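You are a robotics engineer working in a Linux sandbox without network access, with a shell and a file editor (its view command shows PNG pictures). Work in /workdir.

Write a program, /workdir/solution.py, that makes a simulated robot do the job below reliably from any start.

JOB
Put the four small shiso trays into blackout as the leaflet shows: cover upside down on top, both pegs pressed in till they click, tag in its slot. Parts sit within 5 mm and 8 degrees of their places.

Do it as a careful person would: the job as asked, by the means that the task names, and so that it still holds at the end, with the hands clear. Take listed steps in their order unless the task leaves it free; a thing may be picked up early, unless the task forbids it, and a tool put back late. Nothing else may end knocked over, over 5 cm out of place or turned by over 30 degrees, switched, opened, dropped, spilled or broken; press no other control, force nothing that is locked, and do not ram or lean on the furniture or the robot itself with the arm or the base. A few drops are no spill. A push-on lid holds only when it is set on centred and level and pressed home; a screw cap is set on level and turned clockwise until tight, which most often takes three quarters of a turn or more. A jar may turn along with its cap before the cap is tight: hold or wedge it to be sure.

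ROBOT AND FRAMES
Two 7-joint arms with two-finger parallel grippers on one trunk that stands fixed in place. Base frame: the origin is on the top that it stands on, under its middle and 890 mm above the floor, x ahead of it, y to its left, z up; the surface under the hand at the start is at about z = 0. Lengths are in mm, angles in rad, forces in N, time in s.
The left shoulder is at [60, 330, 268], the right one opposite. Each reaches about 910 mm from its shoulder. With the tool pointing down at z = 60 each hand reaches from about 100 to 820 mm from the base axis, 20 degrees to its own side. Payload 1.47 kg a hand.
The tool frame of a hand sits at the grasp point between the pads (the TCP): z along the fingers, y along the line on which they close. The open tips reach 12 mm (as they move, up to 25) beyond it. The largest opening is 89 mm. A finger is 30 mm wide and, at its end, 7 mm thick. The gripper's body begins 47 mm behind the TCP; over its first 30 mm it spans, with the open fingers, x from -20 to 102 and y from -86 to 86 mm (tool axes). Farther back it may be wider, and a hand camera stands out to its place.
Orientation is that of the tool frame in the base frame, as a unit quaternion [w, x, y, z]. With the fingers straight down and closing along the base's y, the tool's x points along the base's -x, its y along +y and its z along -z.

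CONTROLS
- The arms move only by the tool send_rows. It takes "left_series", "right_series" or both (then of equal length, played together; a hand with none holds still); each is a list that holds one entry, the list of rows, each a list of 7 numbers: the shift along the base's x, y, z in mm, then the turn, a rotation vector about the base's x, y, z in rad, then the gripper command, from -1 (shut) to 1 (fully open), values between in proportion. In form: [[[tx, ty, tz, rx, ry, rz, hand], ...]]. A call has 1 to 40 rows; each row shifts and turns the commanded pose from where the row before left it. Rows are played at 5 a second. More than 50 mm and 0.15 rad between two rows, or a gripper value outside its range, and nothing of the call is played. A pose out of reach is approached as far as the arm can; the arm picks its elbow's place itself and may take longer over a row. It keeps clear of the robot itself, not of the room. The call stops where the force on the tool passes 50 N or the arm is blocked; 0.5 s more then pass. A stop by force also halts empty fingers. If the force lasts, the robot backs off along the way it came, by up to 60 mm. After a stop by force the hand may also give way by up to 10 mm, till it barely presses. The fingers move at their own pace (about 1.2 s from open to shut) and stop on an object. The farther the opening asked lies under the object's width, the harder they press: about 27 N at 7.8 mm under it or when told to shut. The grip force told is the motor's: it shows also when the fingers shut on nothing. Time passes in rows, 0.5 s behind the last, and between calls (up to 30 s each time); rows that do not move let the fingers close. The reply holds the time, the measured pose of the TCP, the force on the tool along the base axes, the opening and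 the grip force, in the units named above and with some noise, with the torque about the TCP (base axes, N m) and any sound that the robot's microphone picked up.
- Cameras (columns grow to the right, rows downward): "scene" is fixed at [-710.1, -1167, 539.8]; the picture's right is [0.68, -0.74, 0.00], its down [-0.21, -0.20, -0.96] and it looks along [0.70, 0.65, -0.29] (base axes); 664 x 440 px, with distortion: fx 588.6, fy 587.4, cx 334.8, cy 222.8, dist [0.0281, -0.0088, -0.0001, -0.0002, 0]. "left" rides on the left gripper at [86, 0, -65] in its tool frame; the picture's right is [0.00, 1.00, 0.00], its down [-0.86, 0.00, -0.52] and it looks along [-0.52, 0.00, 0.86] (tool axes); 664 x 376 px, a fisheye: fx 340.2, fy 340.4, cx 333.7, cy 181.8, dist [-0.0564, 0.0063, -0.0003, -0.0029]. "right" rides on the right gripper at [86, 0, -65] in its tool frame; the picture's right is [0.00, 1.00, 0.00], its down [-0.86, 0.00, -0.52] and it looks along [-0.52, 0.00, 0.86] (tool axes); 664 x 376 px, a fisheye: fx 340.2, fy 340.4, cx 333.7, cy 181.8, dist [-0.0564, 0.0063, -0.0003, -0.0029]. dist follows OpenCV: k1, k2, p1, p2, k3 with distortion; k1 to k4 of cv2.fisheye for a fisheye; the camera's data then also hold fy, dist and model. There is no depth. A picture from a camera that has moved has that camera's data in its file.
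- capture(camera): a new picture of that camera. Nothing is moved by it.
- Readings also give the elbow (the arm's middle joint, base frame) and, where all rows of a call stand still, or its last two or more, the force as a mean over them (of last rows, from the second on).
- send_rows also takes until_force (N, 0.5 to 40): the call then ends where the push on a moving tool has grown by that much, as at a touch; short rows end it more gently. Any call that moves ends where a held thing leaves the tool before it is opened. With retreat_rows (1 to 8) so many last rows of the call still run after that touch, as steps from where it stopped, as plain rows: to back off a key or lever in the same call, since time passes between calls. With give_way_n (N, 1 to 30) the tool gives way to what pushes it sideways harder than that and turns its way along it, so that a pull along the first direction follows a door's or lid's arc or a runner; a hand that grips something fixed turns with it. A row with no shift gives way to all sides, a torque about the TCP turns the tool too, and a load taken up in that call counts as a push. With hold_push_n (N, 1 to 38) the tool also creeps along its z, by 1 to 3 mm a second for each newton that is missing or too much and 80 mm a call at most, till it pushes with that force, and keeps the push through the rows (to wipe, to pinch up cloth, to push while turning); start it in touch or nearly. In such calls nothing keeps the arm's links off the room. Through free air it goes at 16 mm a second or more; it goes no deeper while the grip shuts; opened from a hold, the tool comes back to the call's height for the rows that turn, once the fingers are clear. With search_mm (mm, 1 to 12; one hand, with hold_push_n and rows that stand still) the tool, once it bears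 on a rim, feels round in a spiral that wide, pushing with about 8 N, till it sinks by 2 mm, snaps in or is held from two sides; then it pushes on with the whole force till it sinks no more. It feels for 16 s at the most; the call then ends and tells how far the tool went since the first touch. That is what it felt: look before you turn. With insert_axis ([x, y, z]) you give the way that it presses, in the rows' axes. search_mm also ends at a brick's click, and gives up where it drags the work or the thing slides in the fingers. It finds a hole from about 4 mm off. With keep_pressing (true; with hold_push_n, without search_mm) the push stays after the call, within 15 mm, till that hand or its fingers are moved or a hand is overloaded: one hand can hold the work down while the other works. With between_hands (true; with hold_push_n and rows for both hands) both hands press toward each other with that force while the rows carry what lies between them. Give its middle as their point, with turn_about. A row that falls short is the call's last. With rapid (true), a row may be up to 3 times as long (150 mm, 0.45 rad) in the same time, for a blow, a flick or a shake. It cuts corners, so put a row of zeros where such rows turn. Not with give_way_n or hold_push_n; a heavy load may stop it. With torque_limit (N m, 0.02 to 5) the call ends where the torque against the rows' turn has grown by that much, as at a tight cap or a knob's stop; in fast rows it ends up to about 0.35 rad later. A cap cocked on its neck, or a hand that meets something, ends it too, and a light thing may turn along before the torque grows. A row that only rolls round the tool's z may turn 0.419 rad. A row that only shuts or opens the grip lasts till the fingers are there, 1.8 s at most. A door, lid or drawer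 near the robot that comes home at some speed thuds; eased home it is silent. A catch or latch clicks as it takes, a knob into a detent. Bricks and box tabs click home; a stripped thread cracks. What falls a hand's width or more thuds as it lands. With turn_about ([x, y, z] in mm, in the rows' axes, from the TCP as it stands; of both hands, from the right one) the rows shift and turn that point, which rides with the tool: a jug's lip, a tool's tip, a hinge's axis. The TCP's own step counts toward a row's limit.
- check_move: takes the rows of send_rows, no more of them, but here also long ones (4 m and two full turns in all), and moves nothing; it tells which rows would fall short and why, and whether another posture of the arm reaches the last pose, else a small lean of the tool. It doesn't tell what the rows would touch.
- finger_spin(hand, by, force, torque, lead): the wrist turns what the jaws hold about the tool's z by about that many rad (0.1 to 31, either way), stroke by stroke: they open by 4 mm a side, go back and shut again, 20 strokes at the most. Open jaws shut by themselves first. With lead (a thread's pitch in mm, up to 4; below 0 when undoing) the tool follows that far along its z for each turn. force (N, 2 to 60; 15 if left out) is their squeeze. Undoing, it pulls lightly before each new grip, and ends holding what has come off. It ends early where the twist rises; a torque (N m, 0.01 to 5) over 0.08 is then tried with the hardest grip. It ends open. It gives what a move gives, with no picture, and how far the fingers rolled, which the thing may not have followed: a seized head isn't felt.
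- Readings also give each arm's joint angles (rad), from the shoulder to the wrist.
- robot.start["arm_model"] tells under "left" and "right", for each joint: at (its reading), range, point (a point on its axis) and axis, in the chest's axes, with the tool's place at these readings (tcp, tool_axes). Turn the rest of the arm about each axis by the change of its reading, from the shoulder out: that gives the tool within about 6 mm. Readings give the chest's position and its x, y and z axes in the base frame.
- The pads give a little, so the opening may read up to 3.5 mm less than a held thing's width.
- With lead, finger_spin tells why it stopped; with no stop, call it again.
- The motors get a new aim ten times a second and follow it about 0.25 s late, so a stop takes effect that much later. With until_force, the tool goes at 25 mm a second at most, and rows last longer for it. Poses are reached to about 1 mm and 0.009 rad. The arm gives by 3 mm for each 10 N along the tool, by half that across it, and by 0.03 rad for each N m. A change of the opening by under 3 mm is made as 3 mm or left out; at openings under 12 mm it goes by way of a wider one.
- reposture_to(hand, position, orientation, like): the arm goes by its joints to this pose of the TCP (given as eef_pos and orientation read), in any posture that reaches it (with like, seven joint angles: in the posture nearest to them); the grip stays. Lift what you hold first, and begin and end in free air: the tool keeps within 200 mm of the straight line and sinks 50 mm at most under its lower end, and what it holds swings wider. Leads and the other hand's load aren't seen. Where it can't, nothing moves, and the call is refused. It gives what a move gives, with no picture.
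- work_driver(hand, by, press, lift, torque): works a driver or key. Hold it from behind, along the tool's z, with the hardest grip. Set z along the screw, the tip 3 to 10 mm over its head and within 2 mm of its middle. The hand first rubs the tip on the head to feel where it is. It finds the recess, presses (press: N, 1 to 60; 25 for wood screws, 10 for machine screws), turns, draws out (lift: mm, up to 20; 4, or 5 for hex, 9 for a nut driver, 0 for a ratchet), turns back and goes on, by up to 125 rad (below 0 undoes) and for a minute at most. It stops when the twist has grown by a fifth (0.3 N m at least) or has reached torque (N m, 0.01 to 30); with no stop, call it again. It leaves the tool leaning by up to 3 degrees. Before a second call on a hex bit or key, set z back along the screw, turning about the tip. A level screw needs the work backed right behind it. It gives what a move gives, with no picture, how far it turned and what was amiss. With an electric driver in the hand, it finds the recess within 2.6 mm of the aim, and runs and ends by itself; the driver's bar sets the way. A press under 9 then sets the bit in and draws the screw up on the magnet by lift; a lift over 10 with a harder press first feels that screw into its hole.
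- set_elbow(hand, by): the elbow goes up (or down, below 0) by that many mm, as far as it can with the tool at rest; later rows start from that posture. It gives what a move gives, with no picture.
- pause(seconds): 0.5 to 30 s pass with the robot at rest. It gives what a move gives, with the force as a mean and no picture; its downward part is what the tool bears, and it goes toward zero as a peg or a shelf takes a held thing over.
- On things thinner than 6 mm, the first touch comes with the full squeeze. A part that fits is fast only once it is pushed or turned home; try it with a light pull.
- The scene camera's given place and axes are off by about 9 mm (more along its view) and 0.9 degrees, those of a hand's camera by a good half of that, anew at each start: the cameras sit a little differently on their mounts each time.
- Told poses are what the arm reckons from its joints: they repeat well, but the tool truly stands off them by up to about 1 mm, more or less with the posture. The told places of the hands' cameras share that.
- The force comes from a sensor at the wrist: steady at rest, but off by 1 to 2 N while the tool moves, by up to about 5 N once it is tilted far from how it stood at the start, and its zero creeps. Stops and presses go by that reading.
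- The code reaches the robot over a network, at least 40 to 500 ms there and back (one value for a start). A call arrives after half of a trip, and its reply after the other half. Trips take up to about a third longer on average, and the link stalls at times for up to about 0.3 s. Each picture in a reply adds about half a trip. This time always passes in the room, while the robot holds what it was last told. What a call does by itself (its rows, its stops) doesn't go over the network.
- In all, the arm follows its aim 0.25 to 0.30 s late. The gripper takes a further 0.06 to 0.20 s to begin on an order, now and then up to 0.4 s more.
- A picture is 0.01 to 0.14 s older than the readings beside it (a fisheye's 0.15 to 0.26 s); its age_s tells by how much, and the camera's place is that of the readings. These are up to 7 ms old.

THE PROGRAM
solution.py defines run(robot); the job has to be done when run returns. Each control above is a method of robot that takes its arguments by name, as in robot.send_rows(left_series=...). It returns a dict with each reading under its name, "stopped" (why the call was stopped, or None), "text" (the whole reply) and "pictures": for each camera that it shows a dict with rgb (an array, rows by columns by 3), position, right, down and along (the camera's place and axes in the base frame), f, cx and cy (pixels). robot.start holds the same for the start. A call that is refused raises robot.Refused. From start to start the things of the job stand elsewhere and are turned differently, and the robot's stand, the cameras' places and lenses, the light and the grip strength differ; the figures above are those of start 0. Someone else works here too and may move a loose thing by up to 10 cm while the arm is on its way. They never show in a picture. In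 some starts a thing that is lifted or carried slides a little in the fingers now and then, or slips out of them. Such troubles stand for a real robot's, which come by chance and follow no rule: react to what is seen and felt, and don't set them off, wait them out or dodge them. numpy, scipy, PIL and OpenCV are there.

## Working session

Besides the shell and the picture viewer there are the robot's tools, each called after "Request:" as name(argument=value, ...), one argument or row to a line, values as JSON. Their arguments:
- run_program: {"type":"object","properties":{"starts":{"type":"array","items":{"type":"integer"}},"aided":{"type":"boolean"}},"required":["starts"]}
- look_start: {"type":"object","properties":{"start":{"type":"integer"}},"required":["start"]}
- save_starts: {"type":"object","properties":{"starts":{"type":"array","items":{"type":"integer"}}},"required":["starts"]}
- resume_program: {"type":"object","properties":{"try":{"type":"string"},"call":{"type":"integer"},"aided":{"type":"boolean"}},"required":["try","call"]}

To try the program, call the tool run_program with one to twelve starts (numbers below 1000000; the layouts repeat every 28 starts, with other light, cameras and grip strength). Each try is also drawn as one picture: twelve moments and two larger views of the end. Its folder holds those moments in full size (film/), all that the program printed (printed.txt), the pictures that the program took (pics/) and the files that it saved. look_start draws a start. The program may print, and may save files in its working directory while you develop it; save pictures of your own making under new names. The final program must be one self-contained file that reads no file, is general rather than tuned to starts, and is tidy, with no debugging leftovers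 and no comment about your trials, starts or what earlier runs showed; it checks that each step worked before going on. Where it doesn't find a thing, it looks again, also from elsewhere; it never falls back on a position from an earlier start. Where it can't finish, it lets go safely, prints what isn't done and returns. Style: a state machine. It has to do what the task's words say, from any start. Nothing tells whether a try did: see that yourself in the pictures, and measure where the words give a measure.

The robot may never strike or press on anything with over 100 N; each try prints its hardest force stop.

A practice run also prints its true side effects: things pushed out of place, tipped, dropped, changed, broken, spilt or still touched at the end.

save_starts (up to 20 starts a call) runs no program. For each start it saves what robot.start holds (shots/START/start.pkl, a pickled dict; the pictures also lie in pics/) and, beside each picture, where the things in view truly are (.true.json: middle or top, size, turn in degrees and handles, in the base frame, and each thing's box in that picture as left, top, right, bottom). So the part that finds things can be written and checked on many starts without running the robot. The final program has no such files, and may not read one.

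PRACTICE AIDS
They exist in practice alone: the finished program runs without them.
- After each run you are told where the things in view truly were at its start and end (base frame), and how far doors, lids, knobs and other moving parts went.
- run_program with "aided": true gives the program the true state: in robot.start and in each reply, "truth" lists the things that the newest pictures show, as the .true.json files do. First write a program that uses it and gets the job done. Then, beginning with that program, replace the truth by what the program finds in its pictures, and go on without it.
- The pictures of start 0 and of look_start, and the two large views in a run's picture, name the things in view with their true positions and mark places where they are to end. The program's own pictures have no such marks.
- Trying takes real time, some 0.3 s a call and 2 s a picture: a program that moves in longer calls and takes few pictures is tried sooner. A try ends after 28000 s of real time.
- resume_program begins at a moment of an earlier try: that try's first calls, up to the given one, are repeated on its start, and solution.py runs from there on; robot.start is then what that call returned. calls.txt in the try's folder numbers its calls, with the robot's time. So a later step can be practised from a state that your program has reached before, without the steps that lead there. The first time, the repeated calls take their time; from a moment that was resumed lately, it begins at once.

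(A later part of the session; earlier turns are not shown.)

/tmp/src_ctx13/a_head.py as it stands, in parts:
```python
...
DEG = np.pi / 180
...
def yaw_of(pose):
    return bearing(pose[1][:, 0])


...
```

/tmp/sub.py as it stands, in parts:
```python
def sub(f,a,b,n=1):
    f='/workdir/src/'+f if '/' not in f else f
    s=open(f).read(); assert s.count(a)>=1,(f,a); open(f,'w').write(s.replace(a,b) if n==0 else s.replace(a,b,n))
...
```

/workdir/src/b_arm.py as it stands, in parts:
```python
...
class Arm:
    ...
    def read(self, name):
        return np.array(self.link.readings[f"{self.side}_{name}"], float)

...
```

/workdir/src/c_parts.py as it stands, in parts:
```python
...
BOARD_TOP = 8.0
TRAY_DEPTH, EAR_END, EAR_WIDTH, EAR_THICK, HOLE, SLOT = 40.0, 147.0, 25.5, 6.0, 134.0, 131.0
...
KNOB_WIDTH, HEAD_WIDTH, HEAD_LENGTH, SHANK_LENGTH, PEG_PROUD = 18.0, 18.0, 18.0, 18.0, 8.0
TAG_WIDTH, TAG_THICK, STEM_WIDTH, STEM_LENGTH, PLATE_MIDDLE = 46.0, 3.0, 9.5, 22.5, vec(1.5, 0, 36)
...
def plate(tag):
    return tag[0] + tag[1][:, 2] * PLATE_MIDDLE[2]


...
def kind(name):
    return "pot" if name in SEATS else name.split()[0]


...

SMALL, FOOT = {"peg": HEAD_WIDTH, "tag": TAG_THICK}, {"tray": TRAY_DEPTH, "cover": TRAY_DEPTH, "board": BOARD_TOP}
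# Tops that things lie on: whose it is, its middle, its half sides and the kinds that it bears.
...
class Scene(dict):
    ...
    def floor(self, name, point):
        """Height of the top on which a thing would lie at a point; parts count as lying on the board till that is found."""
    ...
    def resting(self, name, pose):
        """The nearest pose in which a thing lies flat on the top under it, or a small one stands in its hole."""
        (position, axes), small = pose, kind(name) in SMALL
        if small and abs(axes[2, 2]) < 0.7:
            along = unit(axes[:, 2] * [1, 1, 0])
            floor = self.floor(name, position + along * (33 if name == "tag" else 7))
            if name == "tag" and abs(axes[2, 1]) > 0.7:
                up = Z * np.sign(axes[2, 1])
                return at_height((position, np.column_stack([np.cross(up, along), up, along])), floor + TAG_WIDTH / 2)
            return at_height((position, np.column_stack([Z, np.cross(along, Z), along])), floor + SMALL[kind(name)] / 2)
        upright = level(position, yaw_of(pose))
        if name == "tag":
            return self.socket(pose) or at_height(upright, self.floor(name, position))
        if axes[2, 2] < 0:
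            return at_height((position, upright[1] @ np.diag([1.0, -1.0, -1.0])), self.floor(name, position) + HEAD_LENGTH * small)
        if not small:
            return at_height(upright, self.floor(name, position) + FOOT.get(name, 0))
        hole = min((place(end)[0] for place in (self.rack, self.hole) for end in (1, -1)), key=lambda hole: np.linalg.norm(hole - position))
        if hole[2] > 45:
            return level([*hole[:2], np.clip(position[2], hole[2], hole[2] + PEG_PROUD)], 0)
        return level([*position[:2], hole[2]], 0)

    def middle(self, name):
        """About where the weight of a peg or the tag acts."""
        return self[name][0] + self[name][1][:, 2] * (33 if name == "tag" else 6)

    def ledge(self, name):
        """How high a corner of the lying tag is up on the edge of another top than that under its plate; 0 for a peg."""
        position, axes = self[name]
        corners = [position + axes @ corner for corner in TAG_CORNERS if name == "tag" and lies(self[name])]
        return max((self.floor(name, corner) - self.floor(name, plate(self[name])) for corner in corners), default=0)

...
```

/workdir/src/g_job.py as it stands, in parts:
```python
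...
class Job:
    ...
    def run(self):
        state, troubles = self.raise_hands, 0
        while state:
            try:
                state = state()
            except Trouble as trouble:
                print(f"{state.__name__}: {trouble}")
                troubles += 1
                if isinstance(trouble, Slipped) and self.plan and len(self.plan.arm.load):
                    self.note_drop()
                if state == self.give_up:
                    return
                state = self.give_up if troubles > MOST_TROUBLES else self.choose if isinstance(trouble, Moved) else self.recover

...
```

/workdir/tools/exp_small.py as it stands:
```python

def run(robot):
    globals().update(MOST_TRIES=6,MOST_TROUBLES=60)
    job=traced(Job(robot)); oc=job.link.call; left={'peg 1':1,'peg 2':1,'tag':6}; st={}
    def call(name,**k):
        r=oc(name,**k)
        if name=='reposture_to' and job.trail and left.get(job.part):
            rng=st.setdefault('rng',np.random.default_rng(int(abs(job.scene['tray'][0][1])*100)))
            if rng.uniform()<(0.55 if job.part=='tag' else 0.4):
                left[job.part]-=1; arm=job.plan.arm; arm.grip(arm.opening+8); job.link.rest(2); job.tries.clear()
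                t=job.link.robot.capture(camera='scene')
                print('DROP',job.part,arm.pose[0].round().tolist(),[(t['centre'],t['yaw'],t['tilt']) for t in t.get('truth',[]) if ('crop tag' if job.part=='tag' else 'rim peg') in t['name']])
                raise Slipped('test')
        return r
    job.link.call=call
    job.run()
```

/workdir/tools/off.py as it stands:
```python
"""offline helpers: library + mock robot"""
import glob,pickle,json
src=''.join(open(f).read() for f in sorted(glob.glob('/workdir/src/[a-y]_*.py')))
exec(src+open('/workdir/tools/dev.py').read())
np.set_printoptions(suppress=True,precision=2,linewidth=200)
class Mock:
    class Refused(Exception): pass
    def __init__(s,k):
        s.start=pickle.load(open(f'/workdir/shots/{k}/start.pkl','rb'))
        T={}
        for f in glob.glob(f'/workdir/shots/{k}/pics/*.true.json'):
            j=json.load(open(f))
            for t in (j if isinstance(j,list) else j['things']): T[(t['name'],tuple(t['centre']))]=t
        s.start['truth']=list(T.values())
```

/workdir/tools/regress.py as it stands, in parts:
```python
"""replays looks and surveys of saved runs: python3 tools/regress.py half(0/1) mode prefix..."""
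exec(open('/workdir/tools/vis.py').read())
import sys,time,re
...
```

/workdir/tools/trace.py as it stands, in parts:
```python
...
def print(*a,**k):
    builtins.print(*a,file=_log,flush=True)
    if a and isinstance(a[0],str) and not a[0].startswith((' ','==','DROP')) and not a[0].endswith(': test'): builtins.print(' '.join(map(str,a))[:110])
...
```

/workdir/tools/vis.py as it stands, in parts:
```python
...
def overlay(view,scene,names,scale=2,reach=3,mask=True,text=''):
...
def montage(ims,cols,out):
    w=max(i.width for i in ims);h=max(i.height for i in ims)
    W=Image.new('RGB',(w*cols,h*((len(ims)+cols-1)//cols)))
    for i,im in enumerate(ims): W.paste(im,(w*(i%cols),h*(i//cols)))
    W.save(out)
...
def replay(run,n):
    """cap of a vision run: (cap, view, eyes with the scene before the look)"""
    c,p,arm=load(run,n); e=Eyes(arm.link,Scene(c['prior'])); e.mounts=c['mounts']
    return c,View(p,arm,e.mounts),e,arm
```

```bash
cd /workdir; python3 - <<'E'
exec(open('/tmp/sub.py').read())
sub('c_parts.py','self.floor(name, corner) - self.floor(name, plate(self[name]))','self.floor(name, corner) - self.floor(name, self.middle(name))')
sub('c_parts.py','''    def middle(self, name):
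        """About where the weight of a peg or the tag acts."""
        return self[name][0] + self[name][1][:, 2] * (33 if name == "tag" else 6)
''','''    def middle(self, name):
        """Where the weight of a peg or the tag acts."""
        return self[name][0] + self[name][1][:, 2] * BALANCE[kind(name)]
''')
sub('c_parts.py','along * (33 if name == "tag" else 7))','along * BALANCE[kind(name)])')
sub('c_parts.py','SMALL, FOOT = {"peg": HEAD_WIDTH, "tag": TAG_THICK}, {"tray": TRAY_DEPTH, "cover": TRAY_DEPTH, "board": BOARD_TOP}',
'SMALL, BALANCE = {"peg": HEAD_WIDTH, "tag": TAG_THICK}, {"peg": 6.5, "tag": 33.0}\nFOOT = {"tray": TRAY_DEPTH, "cover": TRAY_DEPTH, "board": BOARD_TOP}')
sub('g_job.py','''            except Trouble as trouble:
                print(f"{state.__name__}: {trouble}")''','''            except (Trouble, ArithmeticError, LookupError, ValueError, cv2.error, self.link.robot.Refused) as trouble:
                print(f"{state.__name__}: {trouble}")''')
sub('/workdir/tools/exp_small.py',"'tag':6}","'tag':4}")
sub('/workdir/tools/exp_small.py',"job.tries.clear()","job.tries.clear(); job.fumbles[job.part]=2")
E
tools/mk.sh tools/trace.py tools/trace_eyes.py tools/exp_small.py; cat tools/trace_eyes.py; cat tools/sect.sh
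```

```text
TRUE_NAME={'tray':'watering','cover':'cover','tag':'crop tag','board':'board','pot':'shiso','peg':'rim peg','leaflet':'leaflet','bottle':'bottle'}
_caps=[0]; _ctx={}
_op=Eyes.picture
def _picture(s,arm):
    s.link.rest(); r=s.link.robot.capture(camera=arm.side); _caps[0]+=1
    pickle.dump(dict(pictures=r['pictures'],truth=r.get('truth'),state={k:v for k,v in s.link.readings.items() if k not in('truth','pictures')},names=_ctx.get('names',()),held=_ctx.get('held'),prior=dict(s.scene),asked=arm.asked,mounts=dict(s.mounts)),open(f'cap_{_caps[0]:03d}.pkl','wb'))
    _ctx['truth']=r.get('truth')
    return View(r['pictures'][arm.side],arm,s.mounts)
Eyes.picture=_picture
def _desc(s,n):
    p=s.scene[n]; out=f'{n} {p[0].round(1).tolist()} yaw {yaw_of(p)/DEG:.0f} tilt {np.arccos(np.clip(p[1][2,2],-1,1))/DEG:.0f}'
    k=kind(n); c=[t for t in _ctx.get('truth') or [] if TRUE_NAME.get(k,'?') in t['name'] and 'trigger' not in t['name']]
    if c and k not in('leaflet','bottle','board'):
        mid=p[0]+p[1]@{'tray':vec(9,0,-20)}.get(k,Z*{'pot':31.5,'tag':25,'cover':-20}.get(k,0))
        t=min(c,key=lambda t:np.linalg.norm(t['centre']-mid)); out+=f' ERR {(mid-t["centre"]).round(1).tolist()} ttilt {t["tilt"]}'
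    return out
_or=Eyes.review
def _review(s,arm,names,held):
    _ctx.update(names=names,held=held); _ctx['in']=1; before=dict(s.scene); t=time.process_time()
    missed=_or(s,arm,names,held); _ctx.update(names=(),held=None); _ctx['in']=0
    for n in s.scene:
        d=np.linalg.norm(s.scene[n][0]-before[n][0])
        if n in names or n==held or d>4 or n in missed: print(f'   see {_caps[0]}','MISSED'*(n in missed),_desc(s,n),f'moved {d:.1f}')
    if time.process_time()-t>3: print('   slow',round(time.process_time()-t,1))
    return missed
Eyes.review=_review
_oa=Eyes.accept
def _accept(s,name,seen):
    ok=_oa(s,name,seen)
    if not _ctx.get('in'): print(f'   found {_caps[0]}',ok,round(merit(seen),2),seen.count,_desc(s,name) if ok else name)
    return ok
Eyes.accept=_accept
#!/bin/bash
# sect.sh run from-pattern nlines [width]
grep -v GLIDE /workdir/runs/$1/log.txt | sed "s/\['stopped in row/[/; s/send_rows//; s/; the commanded pose.*//; s/  */ /g" | cut -c1-${4:-140} | awk "/$2/{f=1} f" | head -${3:-40}
```

Request:
run_program(
  starts=[114,115,116,117],
  aided=true,
)

```text
start 114: the program ran to its end; ended at 1473 s after 831 calls; force stops 0; side effects: none; picture: runs/052_start114/film.png
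truly, at the start (base frame, mm): square watering tray middle [325.0, -123.0, 28.0], turned -91.0 degrees; small shiso tray middle [342.0, 289.0, 40.0], turned 4.0 degrees; small shiso tray middle [420.0, 111.0, 40.0], turned -1.0 degrees; small shiso tray middle [282.0, 113.0, 40.0], turned 90.0 degrees; small shiso tray middle [501.0, 285.0, 38.0], turned 14.0 degrees; square cover tray middle [369.0, -529.0, 28.0], turned -180.0 degrees; crop tag middle [186.0, 259.0, 37.0], turned -91.0 degrees; rim peg middle [185.0, 174.0, 29.0], turned -91.0 degrees; rim peg middle [148.0, 121.0, 9.0], turned -179.0 degrees; misting bottle trigger middle [269.0, 408.0, 184.0], turned to -0.0 degrees (shut 0.0, open 20.0); misting bottle middle [239.0, 413.0, 114.0], turned 170.0 degrees; blackout leaflet middle [595.0, -150.0, 133.0], turned -90.0 degrees; tray work board middle [318.0, -143.0, 17.0], turned -91.0 degrees
truly, at the end (base frame, mm): square watering tray middle [326.0, -122.0, 28.0], turned -91.0 degrees; square cover tray middle [336.0, -123.0, 68.0], turned -91.0 degrees; crop tag middle [204.0, -121.0, 51.0], turned -91.0 degrees; rim peg middle [334.0, -257.0, 55.0], turned 10.0 degrees; rim peg middle [337.0, 11.0, 54.0], turned 63.0 degrees; misting bottle trigger middle [269.0, 408.0, 184.0], turned to -0.0 degrees (shut 0.0, open 20.0); misting bottle middle [239.0, 413.0, 114.0], turned 170.0 degrees
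truly, parts that move: misting bottle trigger turns from 0 (shut) to 20 (open) degrees: -0 at the start, -0 to -0 on the way, -0 at the end
seat_pot: the fingers missed orange, 0 mm apart
push_part: something is not where it was
push_part: something is not where it was
push_part: something is not where it was
The blackout set is complete.

start 115: the program ran to its end; ended at 1292 s after 734 calls; force stops 0; side effects: none; picture: runs/052_start115/film.png
truly, at the start (base frame, mm): square watering tray middle [331.0, -180.0, 28.0], turned -90.0 degrees; small shiso tray middle [285.0, 215.0, 40.0], turned -76.0 degrees; small shiso tray middle [423.0, 55.0, 40.0], turned 0.0 degrees; small shiso tray middle [285.0, 55.0, 40.0], turned 91.0 degrees; small shiso tray middle [463.0, 320.0, 32.0], turned -106.0 degrees; square cover tray middle [276.0, -580.0, 28.0], turned 89.0 degrees; crop tag middle [187.0, 200.0, 37.0], turned -90.0 degrees; rim peg middle [187.0, 115.0, 29.0], turned -90.0 degrees; rim peg middle [187.0, 55.0, 29.0], turned -90.0 degrees; misting bottle trigger middle [269.0, 358.0, 184.0], turned to -0.0 degrees (shut 0.0, open 20.0); misting bottle middle [239.0, 363.0, 114.0], turned 170.0 degrees; tray work board middle [325.0, -200.0, 17.0], turned -90.0 degrees; blackout leaflet middle [600.0, -198.0, 133.0], turned -89.0 degrees
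truly, at the end (base frame, mm): square watering tray middle [333.0, -181.0, 28.0], turned -91.0 degrees; square cover tray middle [342.0, -182.0, 68.0], turned -91.0 degrees; crop tag middle [398.0, -41.0, 10.0], turned -142.0 degrees; rim peg middle [339.0, -315.0, 54.0], turned 84.0 degrees; rim peg middle [344.0, -47.0, 54.0], turned 81.0 degrees; tray work board middle [325.0, -200.0, 17.0], turned -90.0 degrees; blackout leaflet middle [600.0, -198.0, 133.0], turned -89.0 degrees; misting bottle middle [239.0, 363.0, 114.0], turned 170.0 degrees
truly, parts that move: misting bottle trigger turns from 0 (shut) to 20 (open) degrees: -0 at the start, -0 to -0 on the way, -0 at the end
Not done: tag

start 116: the program ran to its end; ended at 826 s after 434 calls; force stops 0; side effects: none; picture: runs/052_start116/film.png
truly, at the start (base frame, mm): square watering tray middle [318.0, -75.0, 28.0], turned 8.0 degrees; small shiso tray middle [350.0, 305.0, 40.0], turned 71.0 degrees; small shiso tray middle [423.0, 155.0, 40.0], turned 0.0 degrees; small shiso tray middle [285.0, 155.0, 40.0], turned 91.0 degrees; small shiso tray middle [503.0, 331.0, 37.0], turned -6.0 degrees; square cover tray middle [307.0, -485.0, 28.0], turned -161.0 degrees; crop tag middle [187.0, 300.0, 37.0], turned -90.0 degrees; rim peg middle [187.0, 215.0, 29.0], turned -90.0 degrees; rim peg middle [187.0, 117.0, 17.0], turned -106.0 degrees; misting bottle trigger middle [269.0, 458.0, 184.0], turned to -0.0 degrees (shut 0.0, open 20.0); misting bottle middle [239.0, 463.0, 114.0], turned 170.0 degrees; blackout leaflet middle [595.0, -100.0, 133.0], turned -90.0 degrees; tray work board middle [325.0, -100.0, 17.0], turned -90.0 degrees
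truly, at the end (base frame, mm): square watering tray middle [319.0, -75.0, 28.0], turned 8.0 degrees; square cover tray middle [316.0, -55.0, 68.0], turned -167.0 degrees; crop tag middle [187.0, 300.0, 37.0], turned -90.0 degrees; rim peg middle [185.0, -85.0, 54.0], turned -79.0 degrees; rim peg middle [497.0, -46.0, 22.0], turned -163.0 degrees; blackout leaflet middle [595.0, -100.0, 133.0], turned -90.0 degrees; tray work board middle [325.0, -100.0, 17.0], turned -90.0 degrees; misting bottle trigger middle [269.0, 458.0, 184.0], turned to -0.0 degrees (shut 0.0, open 20.0); misting bottle middle [239.0, 463.0, 114.0], turned 170.0 degrees
truly, parts that move: misting bottle trigger turns from 0 (shut) to 20 (open) degrees: -0 at the start, -0 to -0 on the way, -0 at the end
peg_to_rack: the fingers missed peg 1, 0 mm apart
place_peg: no way to take peg 1
place_peg: no way to take peg 1
place_peg: no way to take peg 1
place_peg: no way to take peg 1
place_peg: no way to take peg 1
place_peg: no way to take peg 1
Not done: peg 1, tag

start 117: the program ran to its end; ended at 1278 s after 596 calls; force stops 0; side effects: none; picture: runs/052_start117/film.png
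truly, at the start (base frame, mm): square watering tray middle [324.0, -210.0, 28.0], turned 86.0 degrees; small shiso tray middle [285.0, 195.0, 40.0], turned -91.0 degrees; small shiso tray middle [471.0, 101.0, 40.0], turned 161.0 degrees; small shiso tray middle [295.0, 38.0, 40.0], turned -176.0 degrees; small shiso tray middle [578.0, 274.0, 32.0], turned 165.0 degrees; square cover tray middle [313.0, -570.0, 28.0], turned 92.0 degrees; crop tag middle [187.0, 200.0, 37.0], turned -90.0 degrees; rim peg middle [187.0, 115.0, 29.0], turned -90.0 degrees; rim peg middle [208.0, 53.0, 17.0], turned 169.0 degrees; misting bottle trigger middle [269.0, 358.0, 184.0], turned to -0.0 degrees (shut 0.0, open 20.0); blackout leaflet middle [602.0, -206.0, 133.0], turned -89.0 degrees; tray work board middle [325.0, -200.0, 17.0], turned -90.0 degrees; misting bottle middle [239.0, 363.0, 114.0], turned 170.0 degrees
truly, at the end (base frame, mm): square watering tray middle [323.0, -209.0, 28.0], turned 86.0 degrees; square cover tray middle [315.0, -208.0, 68.0], turned -94.0 degrees; crop tag middle [187.0, 200.0, 37.0], turned -90.0 degrees; rim peg middle [494.0, -113.0, 9.0], turned -179.0 degrees; rim peg middle [305.0, -342.0, 54.0], turned -154.0 degrees; blackout leaflet middle [602.0, -206.0, 133.0], turned -89.0 degrees; tray work board middle [325.0, -200.0, 17.0], turned -90.0 degrees
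truly, parts that move: misting bottle trigger turns from 0 (shut) to 20 (open) degrees: -0 at the start, -0 to -0 on the way, -0 at the end
seat_pot: the fingers missed purple, 0 mm apart
place_peg: no way to take peg 2
place_peg: no way to take peg 2
place_peg: no way to take peg 2
place_peg: no way to take peg 2
place_peg: no way to take peg 2
place_peg: no way to take peg 2
Not done: peg 2, tag
```

```bash
cd /workdir; for k in 114 115; do echo "### $k"; grep -v GLIDE runs/052_start$k/log.txt | sed "s/\['stopped in row/[/; s/send_rows//; s/; the commanded pose.*//; s/  */ /g" | awk '/DROP/{f=1} f' | grep "DROP\|== push\|== shift\|== insert\|== place\|see.*\(tag\|peg\)\|found\|push_part" | cut -c1-130 | head -75; done
```

```text
### 114
DROP peg 1 [275.0, 78.0, 159.0] [([255.0, 38.0, 26.0], 55.0, 180), ([148.0, 121.0, 9.0], -179.0, 90)]
 found 37 True 0.73 42 peg 1 [254.7, 38.3, 26.0] yaw 72 tilt 180 ERR [-0.3, 0.3, -0.0] ttilt 180
== place_peg peg 1 543.2
== push_part peg 1 543.2
 see 38 peg 1 [254.3, 37.4, 26.0] yaw 70 tilt 180 ERR [-0.7, -0.6, 0.0] ttilt 180 moved 0.9
 see 39 peg 1 [287.5, 56.3, 26.0] yaw 70 tilt 180 ERR [0.5, 0.3, -0.0] ttilt 180 moved 5.8
== place_peg peg 1 583.2
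== shift_part peg 1 583.2
 see 40 peg 1 [286.5, 56.3, 26.0] yaw 69 tilt 180 ERR [-0.5, 0.3, 0.0] ttilt 180 moved 1.0
 see 41 peg 1 [345.0, -390.7, 17.0] yaw 84 tilt 90 ERR [-0.0, 0.3, -0.0] ttilt 90 moved 17.0
== place_peg peg 1 624.7
 see 42 peg 1 [345.1, -390.5, 17.0] yaw 86 tilt 90 ERR [0.1, 0.5, -0.0] ttilt 90 moved 0.3
 see 43 peg 1 [331.9, -257.8, 125.9] yaw -91 tilt 2 ERR [-1.1, 0.2, -0.1] ttilt 1 moved 1.5
== seek peg 1 652.2 [ 309.06 -273.84 94.77]
== seek peg 1 664.4 [ 331.38 -276.69 87.99]
 see 44 peg 1 [332.9, -256.4, 60.6] yaw -91 tilt 0 ERR [-0.1, -0.4, -0.4] ttilt 2 moved 0.3
 see 45 peg 1 [332.8, -256.7, 54.3] yaw -90 tilt 0 ERR [-0.2, 0.3, -0.7] ttilt 1 moved 0.4
== place_peg peg 2 702.8
== shift_part peg 2 702.8
 see 46 peg 2 [148.3, 120.5, 9.0] yaw -88 tilt 90 ERR [0.3, -0.5, 0.0] ttilt 90 moved 0.5
DROP peg 2 [353.0, 163.0, 100.0] [([353.0, 157.0, 17.0], 88.0, 90)]
 found 47 True 0.77 47 peg 2 [352.3, 157.2, 17.0] yaw 1 tilt 90 ERR [-0.7, 0.2, -0.0] ttilt 90
== place_peg peg 2 755.6
== push_part peg 2 755.6
 see 48 peg 2 [351.3, 157.3, 17.0] yaw -12 tilt 90 ERR [-1.7, 0.3, -0.0] ttilt 90 moved 1.0
 see 49 peg 2 [307.6, 157.4, 17.0] yaw 1 tilt 90 ERR [-0.4, 0.4, -0.0] ttilt 90 moved 1.3
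== place_peg peg 2 791.2
 see 50 peg 2 [308.2, 157.9, 17.0] yaw 0 tilt 90 ERR [0.2, 0.9, -0.0] ttilt 90 moved 0.7
 see 51 peg 2 [334.5, 10.0, 126.7] yaw 90 tilt 1 ERR [0.5, -1.0, -0.3] ttilt 2 moved 0.9
== seek peg 2 824.8 [336.54 32.18 92.81]
== seek peg 2 836.9 [336.47 33.24 86.81]
 see 52 peg 2 [338.1, 14.9, 62.7] yaw 89 tilt 4 ERR [1.1, 2.9, 0.7] ttilt 4 moved 2.8
 see 53 peg 2 [338.2, 11.5, 55.0] yaw 89 tilt 0 ERR [1.2, -0.5, 1.0] ttilt 1 moved 1.1
== place_tag tag 876.7
== insert_tag tag 876.7
 see 54 tag [185.3, 259.0, 12.0] yaw -1 tilt 0 ERR [-0.7, -0.0, -0.0] ttilt 0 moved 0.9
DROP tag [196.0, 145.0, 158.0] [([272.0, 92.0, 33.0], 140.0, 180)]
 found 56 True 0.81 92 tag [235.1, 72.9, 1.4] yaw -93 tilt 76 ERR [-15.5, -7.7, -25.6] ttilt 180
== place_tag tag 937.3
== push_part tag 937.3
 see 57 MISSED tag [235.1, 72.9, 1.4] yaw -93 tilt 76 ERR [-15.5, -7.7, -25.6] ttilt 180 moved 0.0
push_part: something is not where it was
 found 59 True 0.76 92 tag [235.3, 68.1, -0.0] yaw -91 tilt 78 ERR [-16.1, -10.5, -28.0] ttilt 180
== place_tag tag 1001.3
== push_part tag 1001.3
 see 60 MISSED tag [235.3, 68.1, -0.0] yaw -91 tilt 78 ERR [-16.1, -10.5, -28.0] ttilt 180 moved 0.0
push_part: something is not where it was
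 found 62 True 0.79 92 tag [250.2, 54.7, 2.3] yaw -162 tilt 80 ERR [-8.6, -16.4, -26.4] ttilt 180
== place_tag tag 1054.8
== push_part tag 1054.8
 see 63 tag [293.3, 124.3, 5.0] yaw 33 tilt 75 ERR [7.9, 12.2, -21.7] ttilt 180 moved 81.8
push_part: something is not where it was
== place_tag tag 1072.0
== push_part tag 1072.0
 see 64 tag [293.3, 124.3, 5.0] yaw 33 tilt 75 ERR [7.9, 12.2, -21.7] ttilt 180 moved 0.0
 see 65 tag [238.4, 49.3, 9.4] yaw 125 tilt 90 ERR [0.1, -0.3, -0.6] ttilt 90 moved 48.3
== place_tag tag 1122.2
== insert_tag tag 1122.2
 see 66 tag [238.4, 49.8, 9.7] yaw 155 tilt 90 ERR [0.0, 0.3, -0.3] ttilt 90 moved 0.6
DROP tag [175.0, 38.0, 140.0] [([228.0, 69.0, 10.0], 121.0, 90)]
 found 67 True 0.89 92 tag [249.6, 82.0, 9.5] yaw 97 tilt 90 ERR [0.1, 0.1, -0.5] ttilt 90
== place_tag tag 1167.6
== push_part tag 1167.6
 see 68 tag [249.4, 81.1, 9.8] yaw 157 tilt 90 ERR [0.2, -1.0, -0.4] ttilt 90 moved 1.0
 see 69 tag [251.1, 80.5, 9.7] yaw -165 tilt 90 ERR [0.6, -0.4, -0.5] ttilt 90 moved 7.9
== place_tag tag 1214.4
== shift_part tag 1214.4
 see 70 tag [250.7, 79.8, 10.0] yaw -154 tilt 91 ERR [0.3, -1.0, -0.3] ttilt 90 moved 0.9
DROP tag [277.0, 73.0, 91.0] [([277.0, 100.0, 10.0], 173.0, 90)]
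 found 71 True 0.87 92 tag [280.2, 124.6, 3.0] yaw 102 tilt 83 ERR [0.1, -0.0, -3.8] ttilt 90
== place_tag tag 1256.7
== push_part tag 1256.7
 see 72 tag [279.6, 125.0, 9.5] yaw -51 tilt 90 ERR [-0.5, 0.2, -0.5] ttilt 90 moved 6.6
 see 73 tag [279.8, 125.2, 10.6] yaw -59 tilt 91 ERR [-0.2, 0.3, 0.2] ttilt 90 moved 45.3
== place_tag tag 1309.5
### 115
DROP peg 1 [301.0, -57.0, 142.0] [([187.0, 115.0, 29.0], -90.0, 0), ([297.0, 13.0, 17.0], -178.0, 90)]
 found 35 True 0.78 43 peg 1 [296.7, 14.4, 17.0] yaw -89 tilt 90 ERR [-0.3, 1.4, -0.0] ttilt 90
== place_peg peg 1 485.2
== push_part peg 1 485.2
 see 36 peg 1 [297.0, 14.4, 17.0] yaw -93 tilt 90 ERR [-0.0, 1.4, -0.0] ttilt 90 moved 0.3
 see 37 peg 1 [210.6, 9.9, 17.0] yaw -84 tilt 90 ERR [0.6, 0.9, -0.0] ttilt 90 moved 41.5
== place_peg peg 1 525.3
 see 38 peg 2 [187.0, 115.7, 28.9] yaw -0 tilt 0 ERR [0.0, 0.7, -0.1] ttilt 0 moved 1.2
DROP peg 2 [368.0, -181.0, 162.0] [([394.0, -183.0, 97.0], -94.0, 90), ([210.0, 9.0, 17.0], 3.0, 90)]
 found 44 True 0.76 335 peg 2 [394.5, -182.7, 97.0] yaw 105 tilt 90 ERR [0.5, 0.3, 0.0] ttilt 90
== place_peg peg 1 621.3
== push_part peg 2 621.3
 see 45 peg 2 [394.2, -182.5, 97.0] yaw 112 tilt 90 ERR [0.2, 0.5, 0.0] ttilt 90 moved 0.3
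 see 46 peg 2 [382.8, -435.0, 17.0] yaw -98 tilt 90 ERR [0.8, -1.0, -0.0] ttilt 90 moved 118.6
== place_peg peg 1 670.2
 see 47 peg 2 [382.2, -434.2, 17.0] yaw 6 tilt 90 ERR [0.2, -0.2, -0.0] ttilt 90 moved 1.0
 see 48 peg 2 [340.6, -312.6, 126.5] yaw -70 tilt 10 ERR [-0.4, 1.4, -1.5] ttilt 1 moved 0.7
== seek peg 2 703.5 [ 371.39 -328.86 95.9 ]
== seek peg 2 716.1 [ 346.97 -331.09 89.86]
 see 49 peg 2 [339.6, -312.3, 60.2] yaw -70 tilt 0 ERR [0.6, -0.3, -0.8] ttilt 7 moved 1.1
 see 50 peg 2 [340.4, -313.9, 54.9] yaw -90 tilt 0 ERR [0.4, 0.1, 0.9] ttilt 1 moved 1.0
== place_peg peg 1 764.9
== shift_part peg 1 764.9
 see 51 peg 1 [210.1, 9.1, 17.0] yaw 87 tilt 90 ERR [0.1, 0.1, -0.0] ttilt 90 moved 1.0
 see 52 peg 1 [356.1, 98.0, 17.0] yaw -169 tilt 90 ERR [0.1, -1.0, -0.0] ttilt 90 moved 1.6
== place_peg peg 1 808.3
 see 53 peg 1 [356.6, 98.3, 17.0] yaw -173 tilt 90 ERR [0.6, -0.7, -0.0] ttilt 90 moved 0.6
 see 54 peg 1 [340.8, -45.9, 126.1] yaw 90 tilt 2 ERR [-0.2, 0.1, 0.1] ttilt 1 moved 0.5
== seek peg 1 841.9 [340.4 -26.28 93.36]
== seek peg 1 853.5 [340.81 -25.88 87.41]
 see 55 peg 1 [342.5, -46.8, 61.1] yaw 90 tilt 0 ERR [0.5, -0.8, 0.1] ttilt 3 moved 0.4
 see 56 peg 1 [342.1, -46.5, 53.9] yaw 90 tilt 0 ERR [0.1, -0.5, -0.1] ttilt 0 moved 0.2
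== place_tag tag 898.8
== insert_tag tag 898.8
 see 57 tag [187.4, 199.1, 11.9] yaw 0 tilt 0 ERR [0.4, -0.9, -0.1] ttilt 0 moved 1.1
DROP tag [335.0, 13.0, 210.0] [([400.0, -40.0, 10.0], -142.0, 90)]
 found 59 True 0.84 92 tag [385.0, -19.4, 10.3] yaw -67 tilt 91 ERR [0.4, 1.0, 0.0] ttilt 90
== place_tag tag 961.8
== push_part tag 961.8
 see 60 tag [383.6, -19.0, 10.1] yaw -72 tilt 91 ERR [-0.9, 1.4, -0.2] ttilt 90 moved 1.5
 see 61 tag [385.1, -21.1, 9.8] yaw -57 tilt 90 ERR [0.4, -0.9, -0.4] ttilt 90 moved 44.9
== place_tag tag 1012.9
== push_part tag 1012.9
 see 62 tag [384.1, -21.3, 9.8] yaw -21 tilt 90 ERR [-0.6, -1.1, -0.4] ttilt 90 moved 1.0
 see 63 tag [385.1, -21.9, 9.5] yaw -144 tilt 90 ERR [0.6, -0.6, -0.5] ttilt 90 moved 90.8
== place_tag tag 1061.3
== push_part tag 1061.3
 see 64 tag [383.3, -22.0, 9.8] yaw -25 tilt 90 ERR [-1.3, -0.7, -0.4] ttilt 90 moved 1.8
 see 65 tag [385.1, -20.4, 9.5] yaw 144 tilt 90 ERR [0.5, 0.9, -0.3] ttilt 90 moved 90.7
== place_tag tag 1115.5
== push_part tag 1115.5
 see 66 tag [383.9, -20.9, 9.6] yaw -143 tilt 90 ERR [-0.6, 0.4, -0.4] ttilt 90 moved 1.3
 see 67 MISSED tag [239.9, 20.7, 9.5] yaw 0 tilt 90 ERR [-142.6, 42.1, -0.5] ttilt 90 moved 0.0
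 found 69 True 0.85 92 tag [382.9, -19.9, 9.6] yaw -118 tilt 90 ERR [0.3, 1.4, -0.4] ttilt 90
== place_tag tag 1179.9
== push_part tag 1179.9
 see 70 tag [381.8, -20.0, 9.8] yaw -84 tilt 91 ERR [-0.7, 1.4, -0.4] ttilt 90 moved 1.1
 see 71 tag [384.1, -21.8, 9.8] yaw -35 tilt 90 ERR [1.6, -0.4, -0.4] ttilt 90 moved 93.6
== place_tag tag 1233.8
== push_part tag 1233.8
 see 72 tag [383.0, -21.4, 9.7] yaw -83 tilt 90 ERR [0.5, -0.1, -0.4] ttilt 90 moved 1.1
 see 73 tag [383.8, -21.0, 9.5] yaw -172 tilt 90 ERR [1.3, 0.4, -0.5] ttilt 90 moved 90.5
```

```bash
cd /workdir; for k in 116 117; do echo "### $k"; grep -v GLIDE runs/052_start$k/log.txt | sed "s/\['stopped in row/[/; s/send_rows//; s/; the commanded pose.*//; s/  */ /g" | awk '/DROP/{f=1} f' | grep "DROP\|== push\|== shift\|== peg\|== place\|see.*\(tag\|peg\)\|found\|push_part" | cut -c1-130 | head -30; done
```

```text
### 116
DROP peg 1 [554.0, -108.0, 237.0] [([185.0, -85.0, 54.0], -79.0, 1), ([497.0, -46.0, 22.0], -163.0, 151)]
 found 45 True 0.79 133 peg 1 [496.7, -45.8, 23.2] yaw -179 tilt 153 ERR [-0.3, 0.2, 1.2] ttilt 151
== place_peg peg 1 680.7
 see 46 peg 1 [496.7, -45.8, 23.2] yaw 178 tilt 153 ERR [-0.3, 0.2, 1.2] ttilt 151 moved 0.0
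== place_peg peg 1 708.2
 see 47 peg 1 [496.5, -45.8, 23.2] yaw 178 tilt 153 ERR [-0.5, 0.2, 1.2] ttilt 151 moved 0.2
== place_peg peg 1 733.0
 see 48 peg 1 [496.5, -45.8, 23.2] yaw 179 tilt 153 ERR [-0.5, 0.2, 1.2] ttilt 151 moved 0.0
== place_peg peg 1 755.8
 see 49 peg 1 [496.7, -46.1, 23.2] yaw -180 tilt 153 ERR [-0.3, -0.1, 1.2] ttilt 151 moved 0.3
== place_peg peg 1 779.0
 see 50 peg 1 [496.7, -46.1, 23.2] yaw 179 tilt 153 ERR [-0.3, -0.1, 1.2] ttilt 151 moved 0.0
== place_peg peg 1 801.9
 see 51 peg 1 [496.7, -45.9, 23.2] yaw 178 tilt 153 ERR [-0.3, 0.1, 1.2] ttilt 151 moved 0.2
### 117
DROP peg 2 [354.0, -215.0, 167.0] [([494.0, -113.0, 9.0], -179.0, 90), ([208.0, 53.0, 17.0], 170.0, 90)]
 found 52 True 0.74 228 peg 2 [494.4, -112.8, 9.0] yaw -87 tilt 90 ERR [0.4, 0.2, -0.0] ttilt 90
== place_peg peg 1 724.5
== shift_part peg 1 724.5
 see 53 peg 1 [208.1, 52.2, 17.0] yaw -109 tilt 90 ERR [0.1, -0.8, 0.0] ttilt 90 moved 0.4
DROP peg 1 [284.0, 47.0, 101.0] [([494.0, -113.0, 9.0], -179.0, 90), ([289.0, 65.0, 27.0], 45.0, 144)]
 found 55 True 0.84 93 peg 1 [289.0, 65.2, 27.4] yaw 42 tilt 145 ERR [-0.0, 0.2, 0.4] ttilt 144
== place_peg peg 1 802.0
== push_part peg 1 802.0
 see 56 peg 1 [289.4, 65.0, 27.4] yaw 41 tilt 145 ERR [0.4, 0.0, 0.4] ttilt 144 moved 0.5
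 see 57 peg 1 [329.6, 71.5, 26.0] yaw 45 tilt 180 ERR [0.6, -0.5, -0.0] ttilt 180 moved 10.4
== place_peg peg 1 858.1
== shift_part peg 1 858.1
 see 58 peg 1 [328.5, 72.1, 26.0] yaw 47 tilt 180 ERR [-0.5, 0.1, -0.0] ttilt 180 moved 1.2
 see 59 peg 1 [357.2, 29.0, 17.0] yaw -89 tilt 90 ERR [0.2, -2.0, -0.0] ttilt 90 moved 18.8
== place_peg peg 1 918.8
== peg_to_tray peg 1 918.8
 see 60 peg 1 [356.9, 30.1, 17.0] yaw -93 tilt 90 ERR [-0.1, -0.9, -0.0] ttilt 90 moved 1.2
 see 61 peg 1 [306.3, -342.1, 127.3] yaw -94 tilt 1 ERR [0.3, -0.1, 0.3] ttilt 1 moved 0.5
== seek peg 1 988.7 [ 317.33 -365.53 92.28]
== seek peg 1 1000.7 [ 304.65 -363.7 86.25]
 see 62 peg 1 [305.3, -341.4, 60.2] yaw -94 tilt 0 ERR [0.3, -0.4, -0.8] ttilt 3 moved 0.4
 see 63 peg 1 [305.2, -342.3, 53.4] yaw -94 tilt 0 ERR [0.2, -0.3, -0.6] ttilt 1 moved 0.9
== place_peg peg 2 1058.4
 see 64 peg 2 [494.4, -112.7, 9.0] yaw -84 tilt 90 ERR [0.4, 0.3, -0.0] ttilt 90 moved 0.1
== place_peg peg 2 1100.3
 see 65 peg 2 [494.1, -112.6, 9.0] yaw -67 tilt 90 ERR [0.1, 0.4, -0.0] ttilt 90 moved 0.4
== place_peg peg 2 1135.8
 see 66 peg 2 [494.3, -112.6, 9.0] yaw 48 tilt 90 ERR [0.3, 0.4, -0.0] ttilt 90 moved 0.2
== place_peg peg 2 1171.2
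```

```bash
cd /workdir; tools/sect.sh 052_start115 "push_part tag 961" 24 170; tools/sect.sh 052_start114 "push_part tag 1167" 8 170;  tools/sect.sh 052_start114 "push_part tag 1256" 8 170
```

```text
== push_part tag 961.8
 plan right 3.8 tilt 45 args [[-37.4, -13.09, 0.0], 1.3, 0.79, 4.71]
 see 60 board [325.8, -200.9, 8.0] yaw 0 tilt 0 moved 0.0
 see 60 tag [383.6, -19.0, 10.1] yaw -72 tilt 91 ERR [-0.9, 1.4, -0.2] ttilt 90 moved 1.5
 right 6 984.6 [374.7, -28.9, 49.2] F [0.1, 0.6, 0.0] w 0.0 []
 right 2 988.2 [371.0, -44.9, 28.9] F [0.7, 1.5, 1.6] w 0.0 []
 right 6 993.5 [409.3, -23.8, 33.1] F [-0.2, 0.4, 0.0] w 0.0 []
 plan left 0.3 tilt 25 args [5.5, 0.0]
 see 61 tag [385.1, -21.1, 9.8] yaw -57 tilt 90 ERR [0.4, -0.9, -0.4] ttilt 90 moved 44.9
== place_tag tag 1012.9
== push_part tag 1012.9
 plan left 3.3 tilt 45 args [[31.98, -10.74, -0.0], 8.11, 0.79, 1.57]
 see 62 board [324.6, -201.0, 8.0] yaw 0 tilt 0 moved 1.2
 see 62 tag [384.1, -21.3, 9.8] yaw -21 tilt 90 ERR [-0.6, -1.1, -0.4] ttilt 90 moved 1.0
 left 6 1036.2 [428.6, -29.4, 49.3] F [0.0, -0.8, -0.7] w 0.0 []
 left 2 1042.1 [432.8, -42.9, 32.0] F [-0.2, -0.9, -0.4] w 0.0 [ 13 (left hand): TOUCH']
 left 6 1049.3 [355.6, -1.1, 33.0] F [0.1, -1.0, -0.8] w 0.0 []
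 plan left 0.3 tilt 25 args [4.71, 0.0]
 see 63 tag [385.1, -21.9, 9.5] yaw -144 tilt 90 ERR [0.6, -0.6, -0.5] ttilt 90 moved 90.8
 slow 3.1
== place_tag tag 1061.3
== push_part tag 1061.3
 plan left 3.4 tilt 45 args [[31.98, -10.74, -0.0], 8.11, 0.79, 1.57]
 see 64 board [324.2, -201.1, 8.0] yaw 0 tilt 0 moved 0.4
== push_part tag 1167.6
 plan right 1.6 tilt 25 args [[-31.77, 8.92, -0.0], -0.27, 0.44, 4.71]
 see 68 board [319.3, -143.2, 8.0] yaw -1 tilt 0 moved 1.1
 see 68 tag [249.4, 81.1, 9.8] yaw 157 tilt 90 ERR [0.2, -1.0, -0.4] ttilt 90 moved 1.0
 right 6 1192.8 [204.2, 68.5, 57.2] F [-0.5, 0.5, -0.2] w 0.0 []
 right 2 1199.2 [192.8, 71.6, 32.0] F [-0.8, -0.1, 0.6] w 0.0 [ 15 (right hand): TOUCH']
 right 6 1203.2 [203.0, 70.5, 34.7] F [0.7, 0.3, 1.7] w 0.0 [ 4 (right hand): TOUCH']
 plan right 0.2 tilt 25 args [1.57, 0.0]
== push_part tag 1256.7
 plan left 1.3 tilt 0 args [[16.84, 28.38, 0.0], -2.11, 0.0, 4.71]
 see 72 board [318.8, -142.7, 8.0] yaw -1 tilt 0 moved 0.4
 see 72 tag [279.6, 125.0, 9.5] yaw -51 tilt 90 ERR [-0.5, 0.2, -0.5] ttilt 90 moved 6.6
 left 6 1281.7 [292.4, 120.1, 58.3] F [-0.9, -0.6, 0.1] w 0.0 []
 left 2 1287.7 [292.4, 121.5, 35.3] F [-0.7, -0.5, 0.6] w 0.0 [ 14 (left hand): TOUCH']
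 left 6 1293.2 [269.0, 82.2, 35.8] F [-0.6, -0.5, 0.3] w 0.0 []
 plan right 0.3 tilt 25 args [1.57, 0.0]
```

```bash
cd /workdir; python3 - <<'E'
exec(open('/workdir/tools/vis.py').read())
ims=[]
for run,n,names in (('052_start116',46,['peg 1','leaflet']),('052_start117',64,['peg 2','leaflet'])):
    c,v,e,arm=replay(run,n); ims.append(overlay(v,e.scene,names,scale=1.3,mask=False,text=run)); print(e.scene['leaflet'][0].round(),yaw_of(e.scene['leaflet'])/DEG,e.scene['board'][0].round())
import glob
ims+= [Image.open(sorted(glob.glob(f'/workdir/runs/{r}/film/*'))[-1]).convert('RGB').resize((863,572)) for r in ('052_start116','052_start117')]
montage(ims,2,'/tmp/m.png')
E
```

```text
[ 500. -100.    0.] -0.0689006669400384 [ 324. -100.    8.]
[ 509. -207.    0.] 0.3585434490577619 [ 326. -200.    8.]
```

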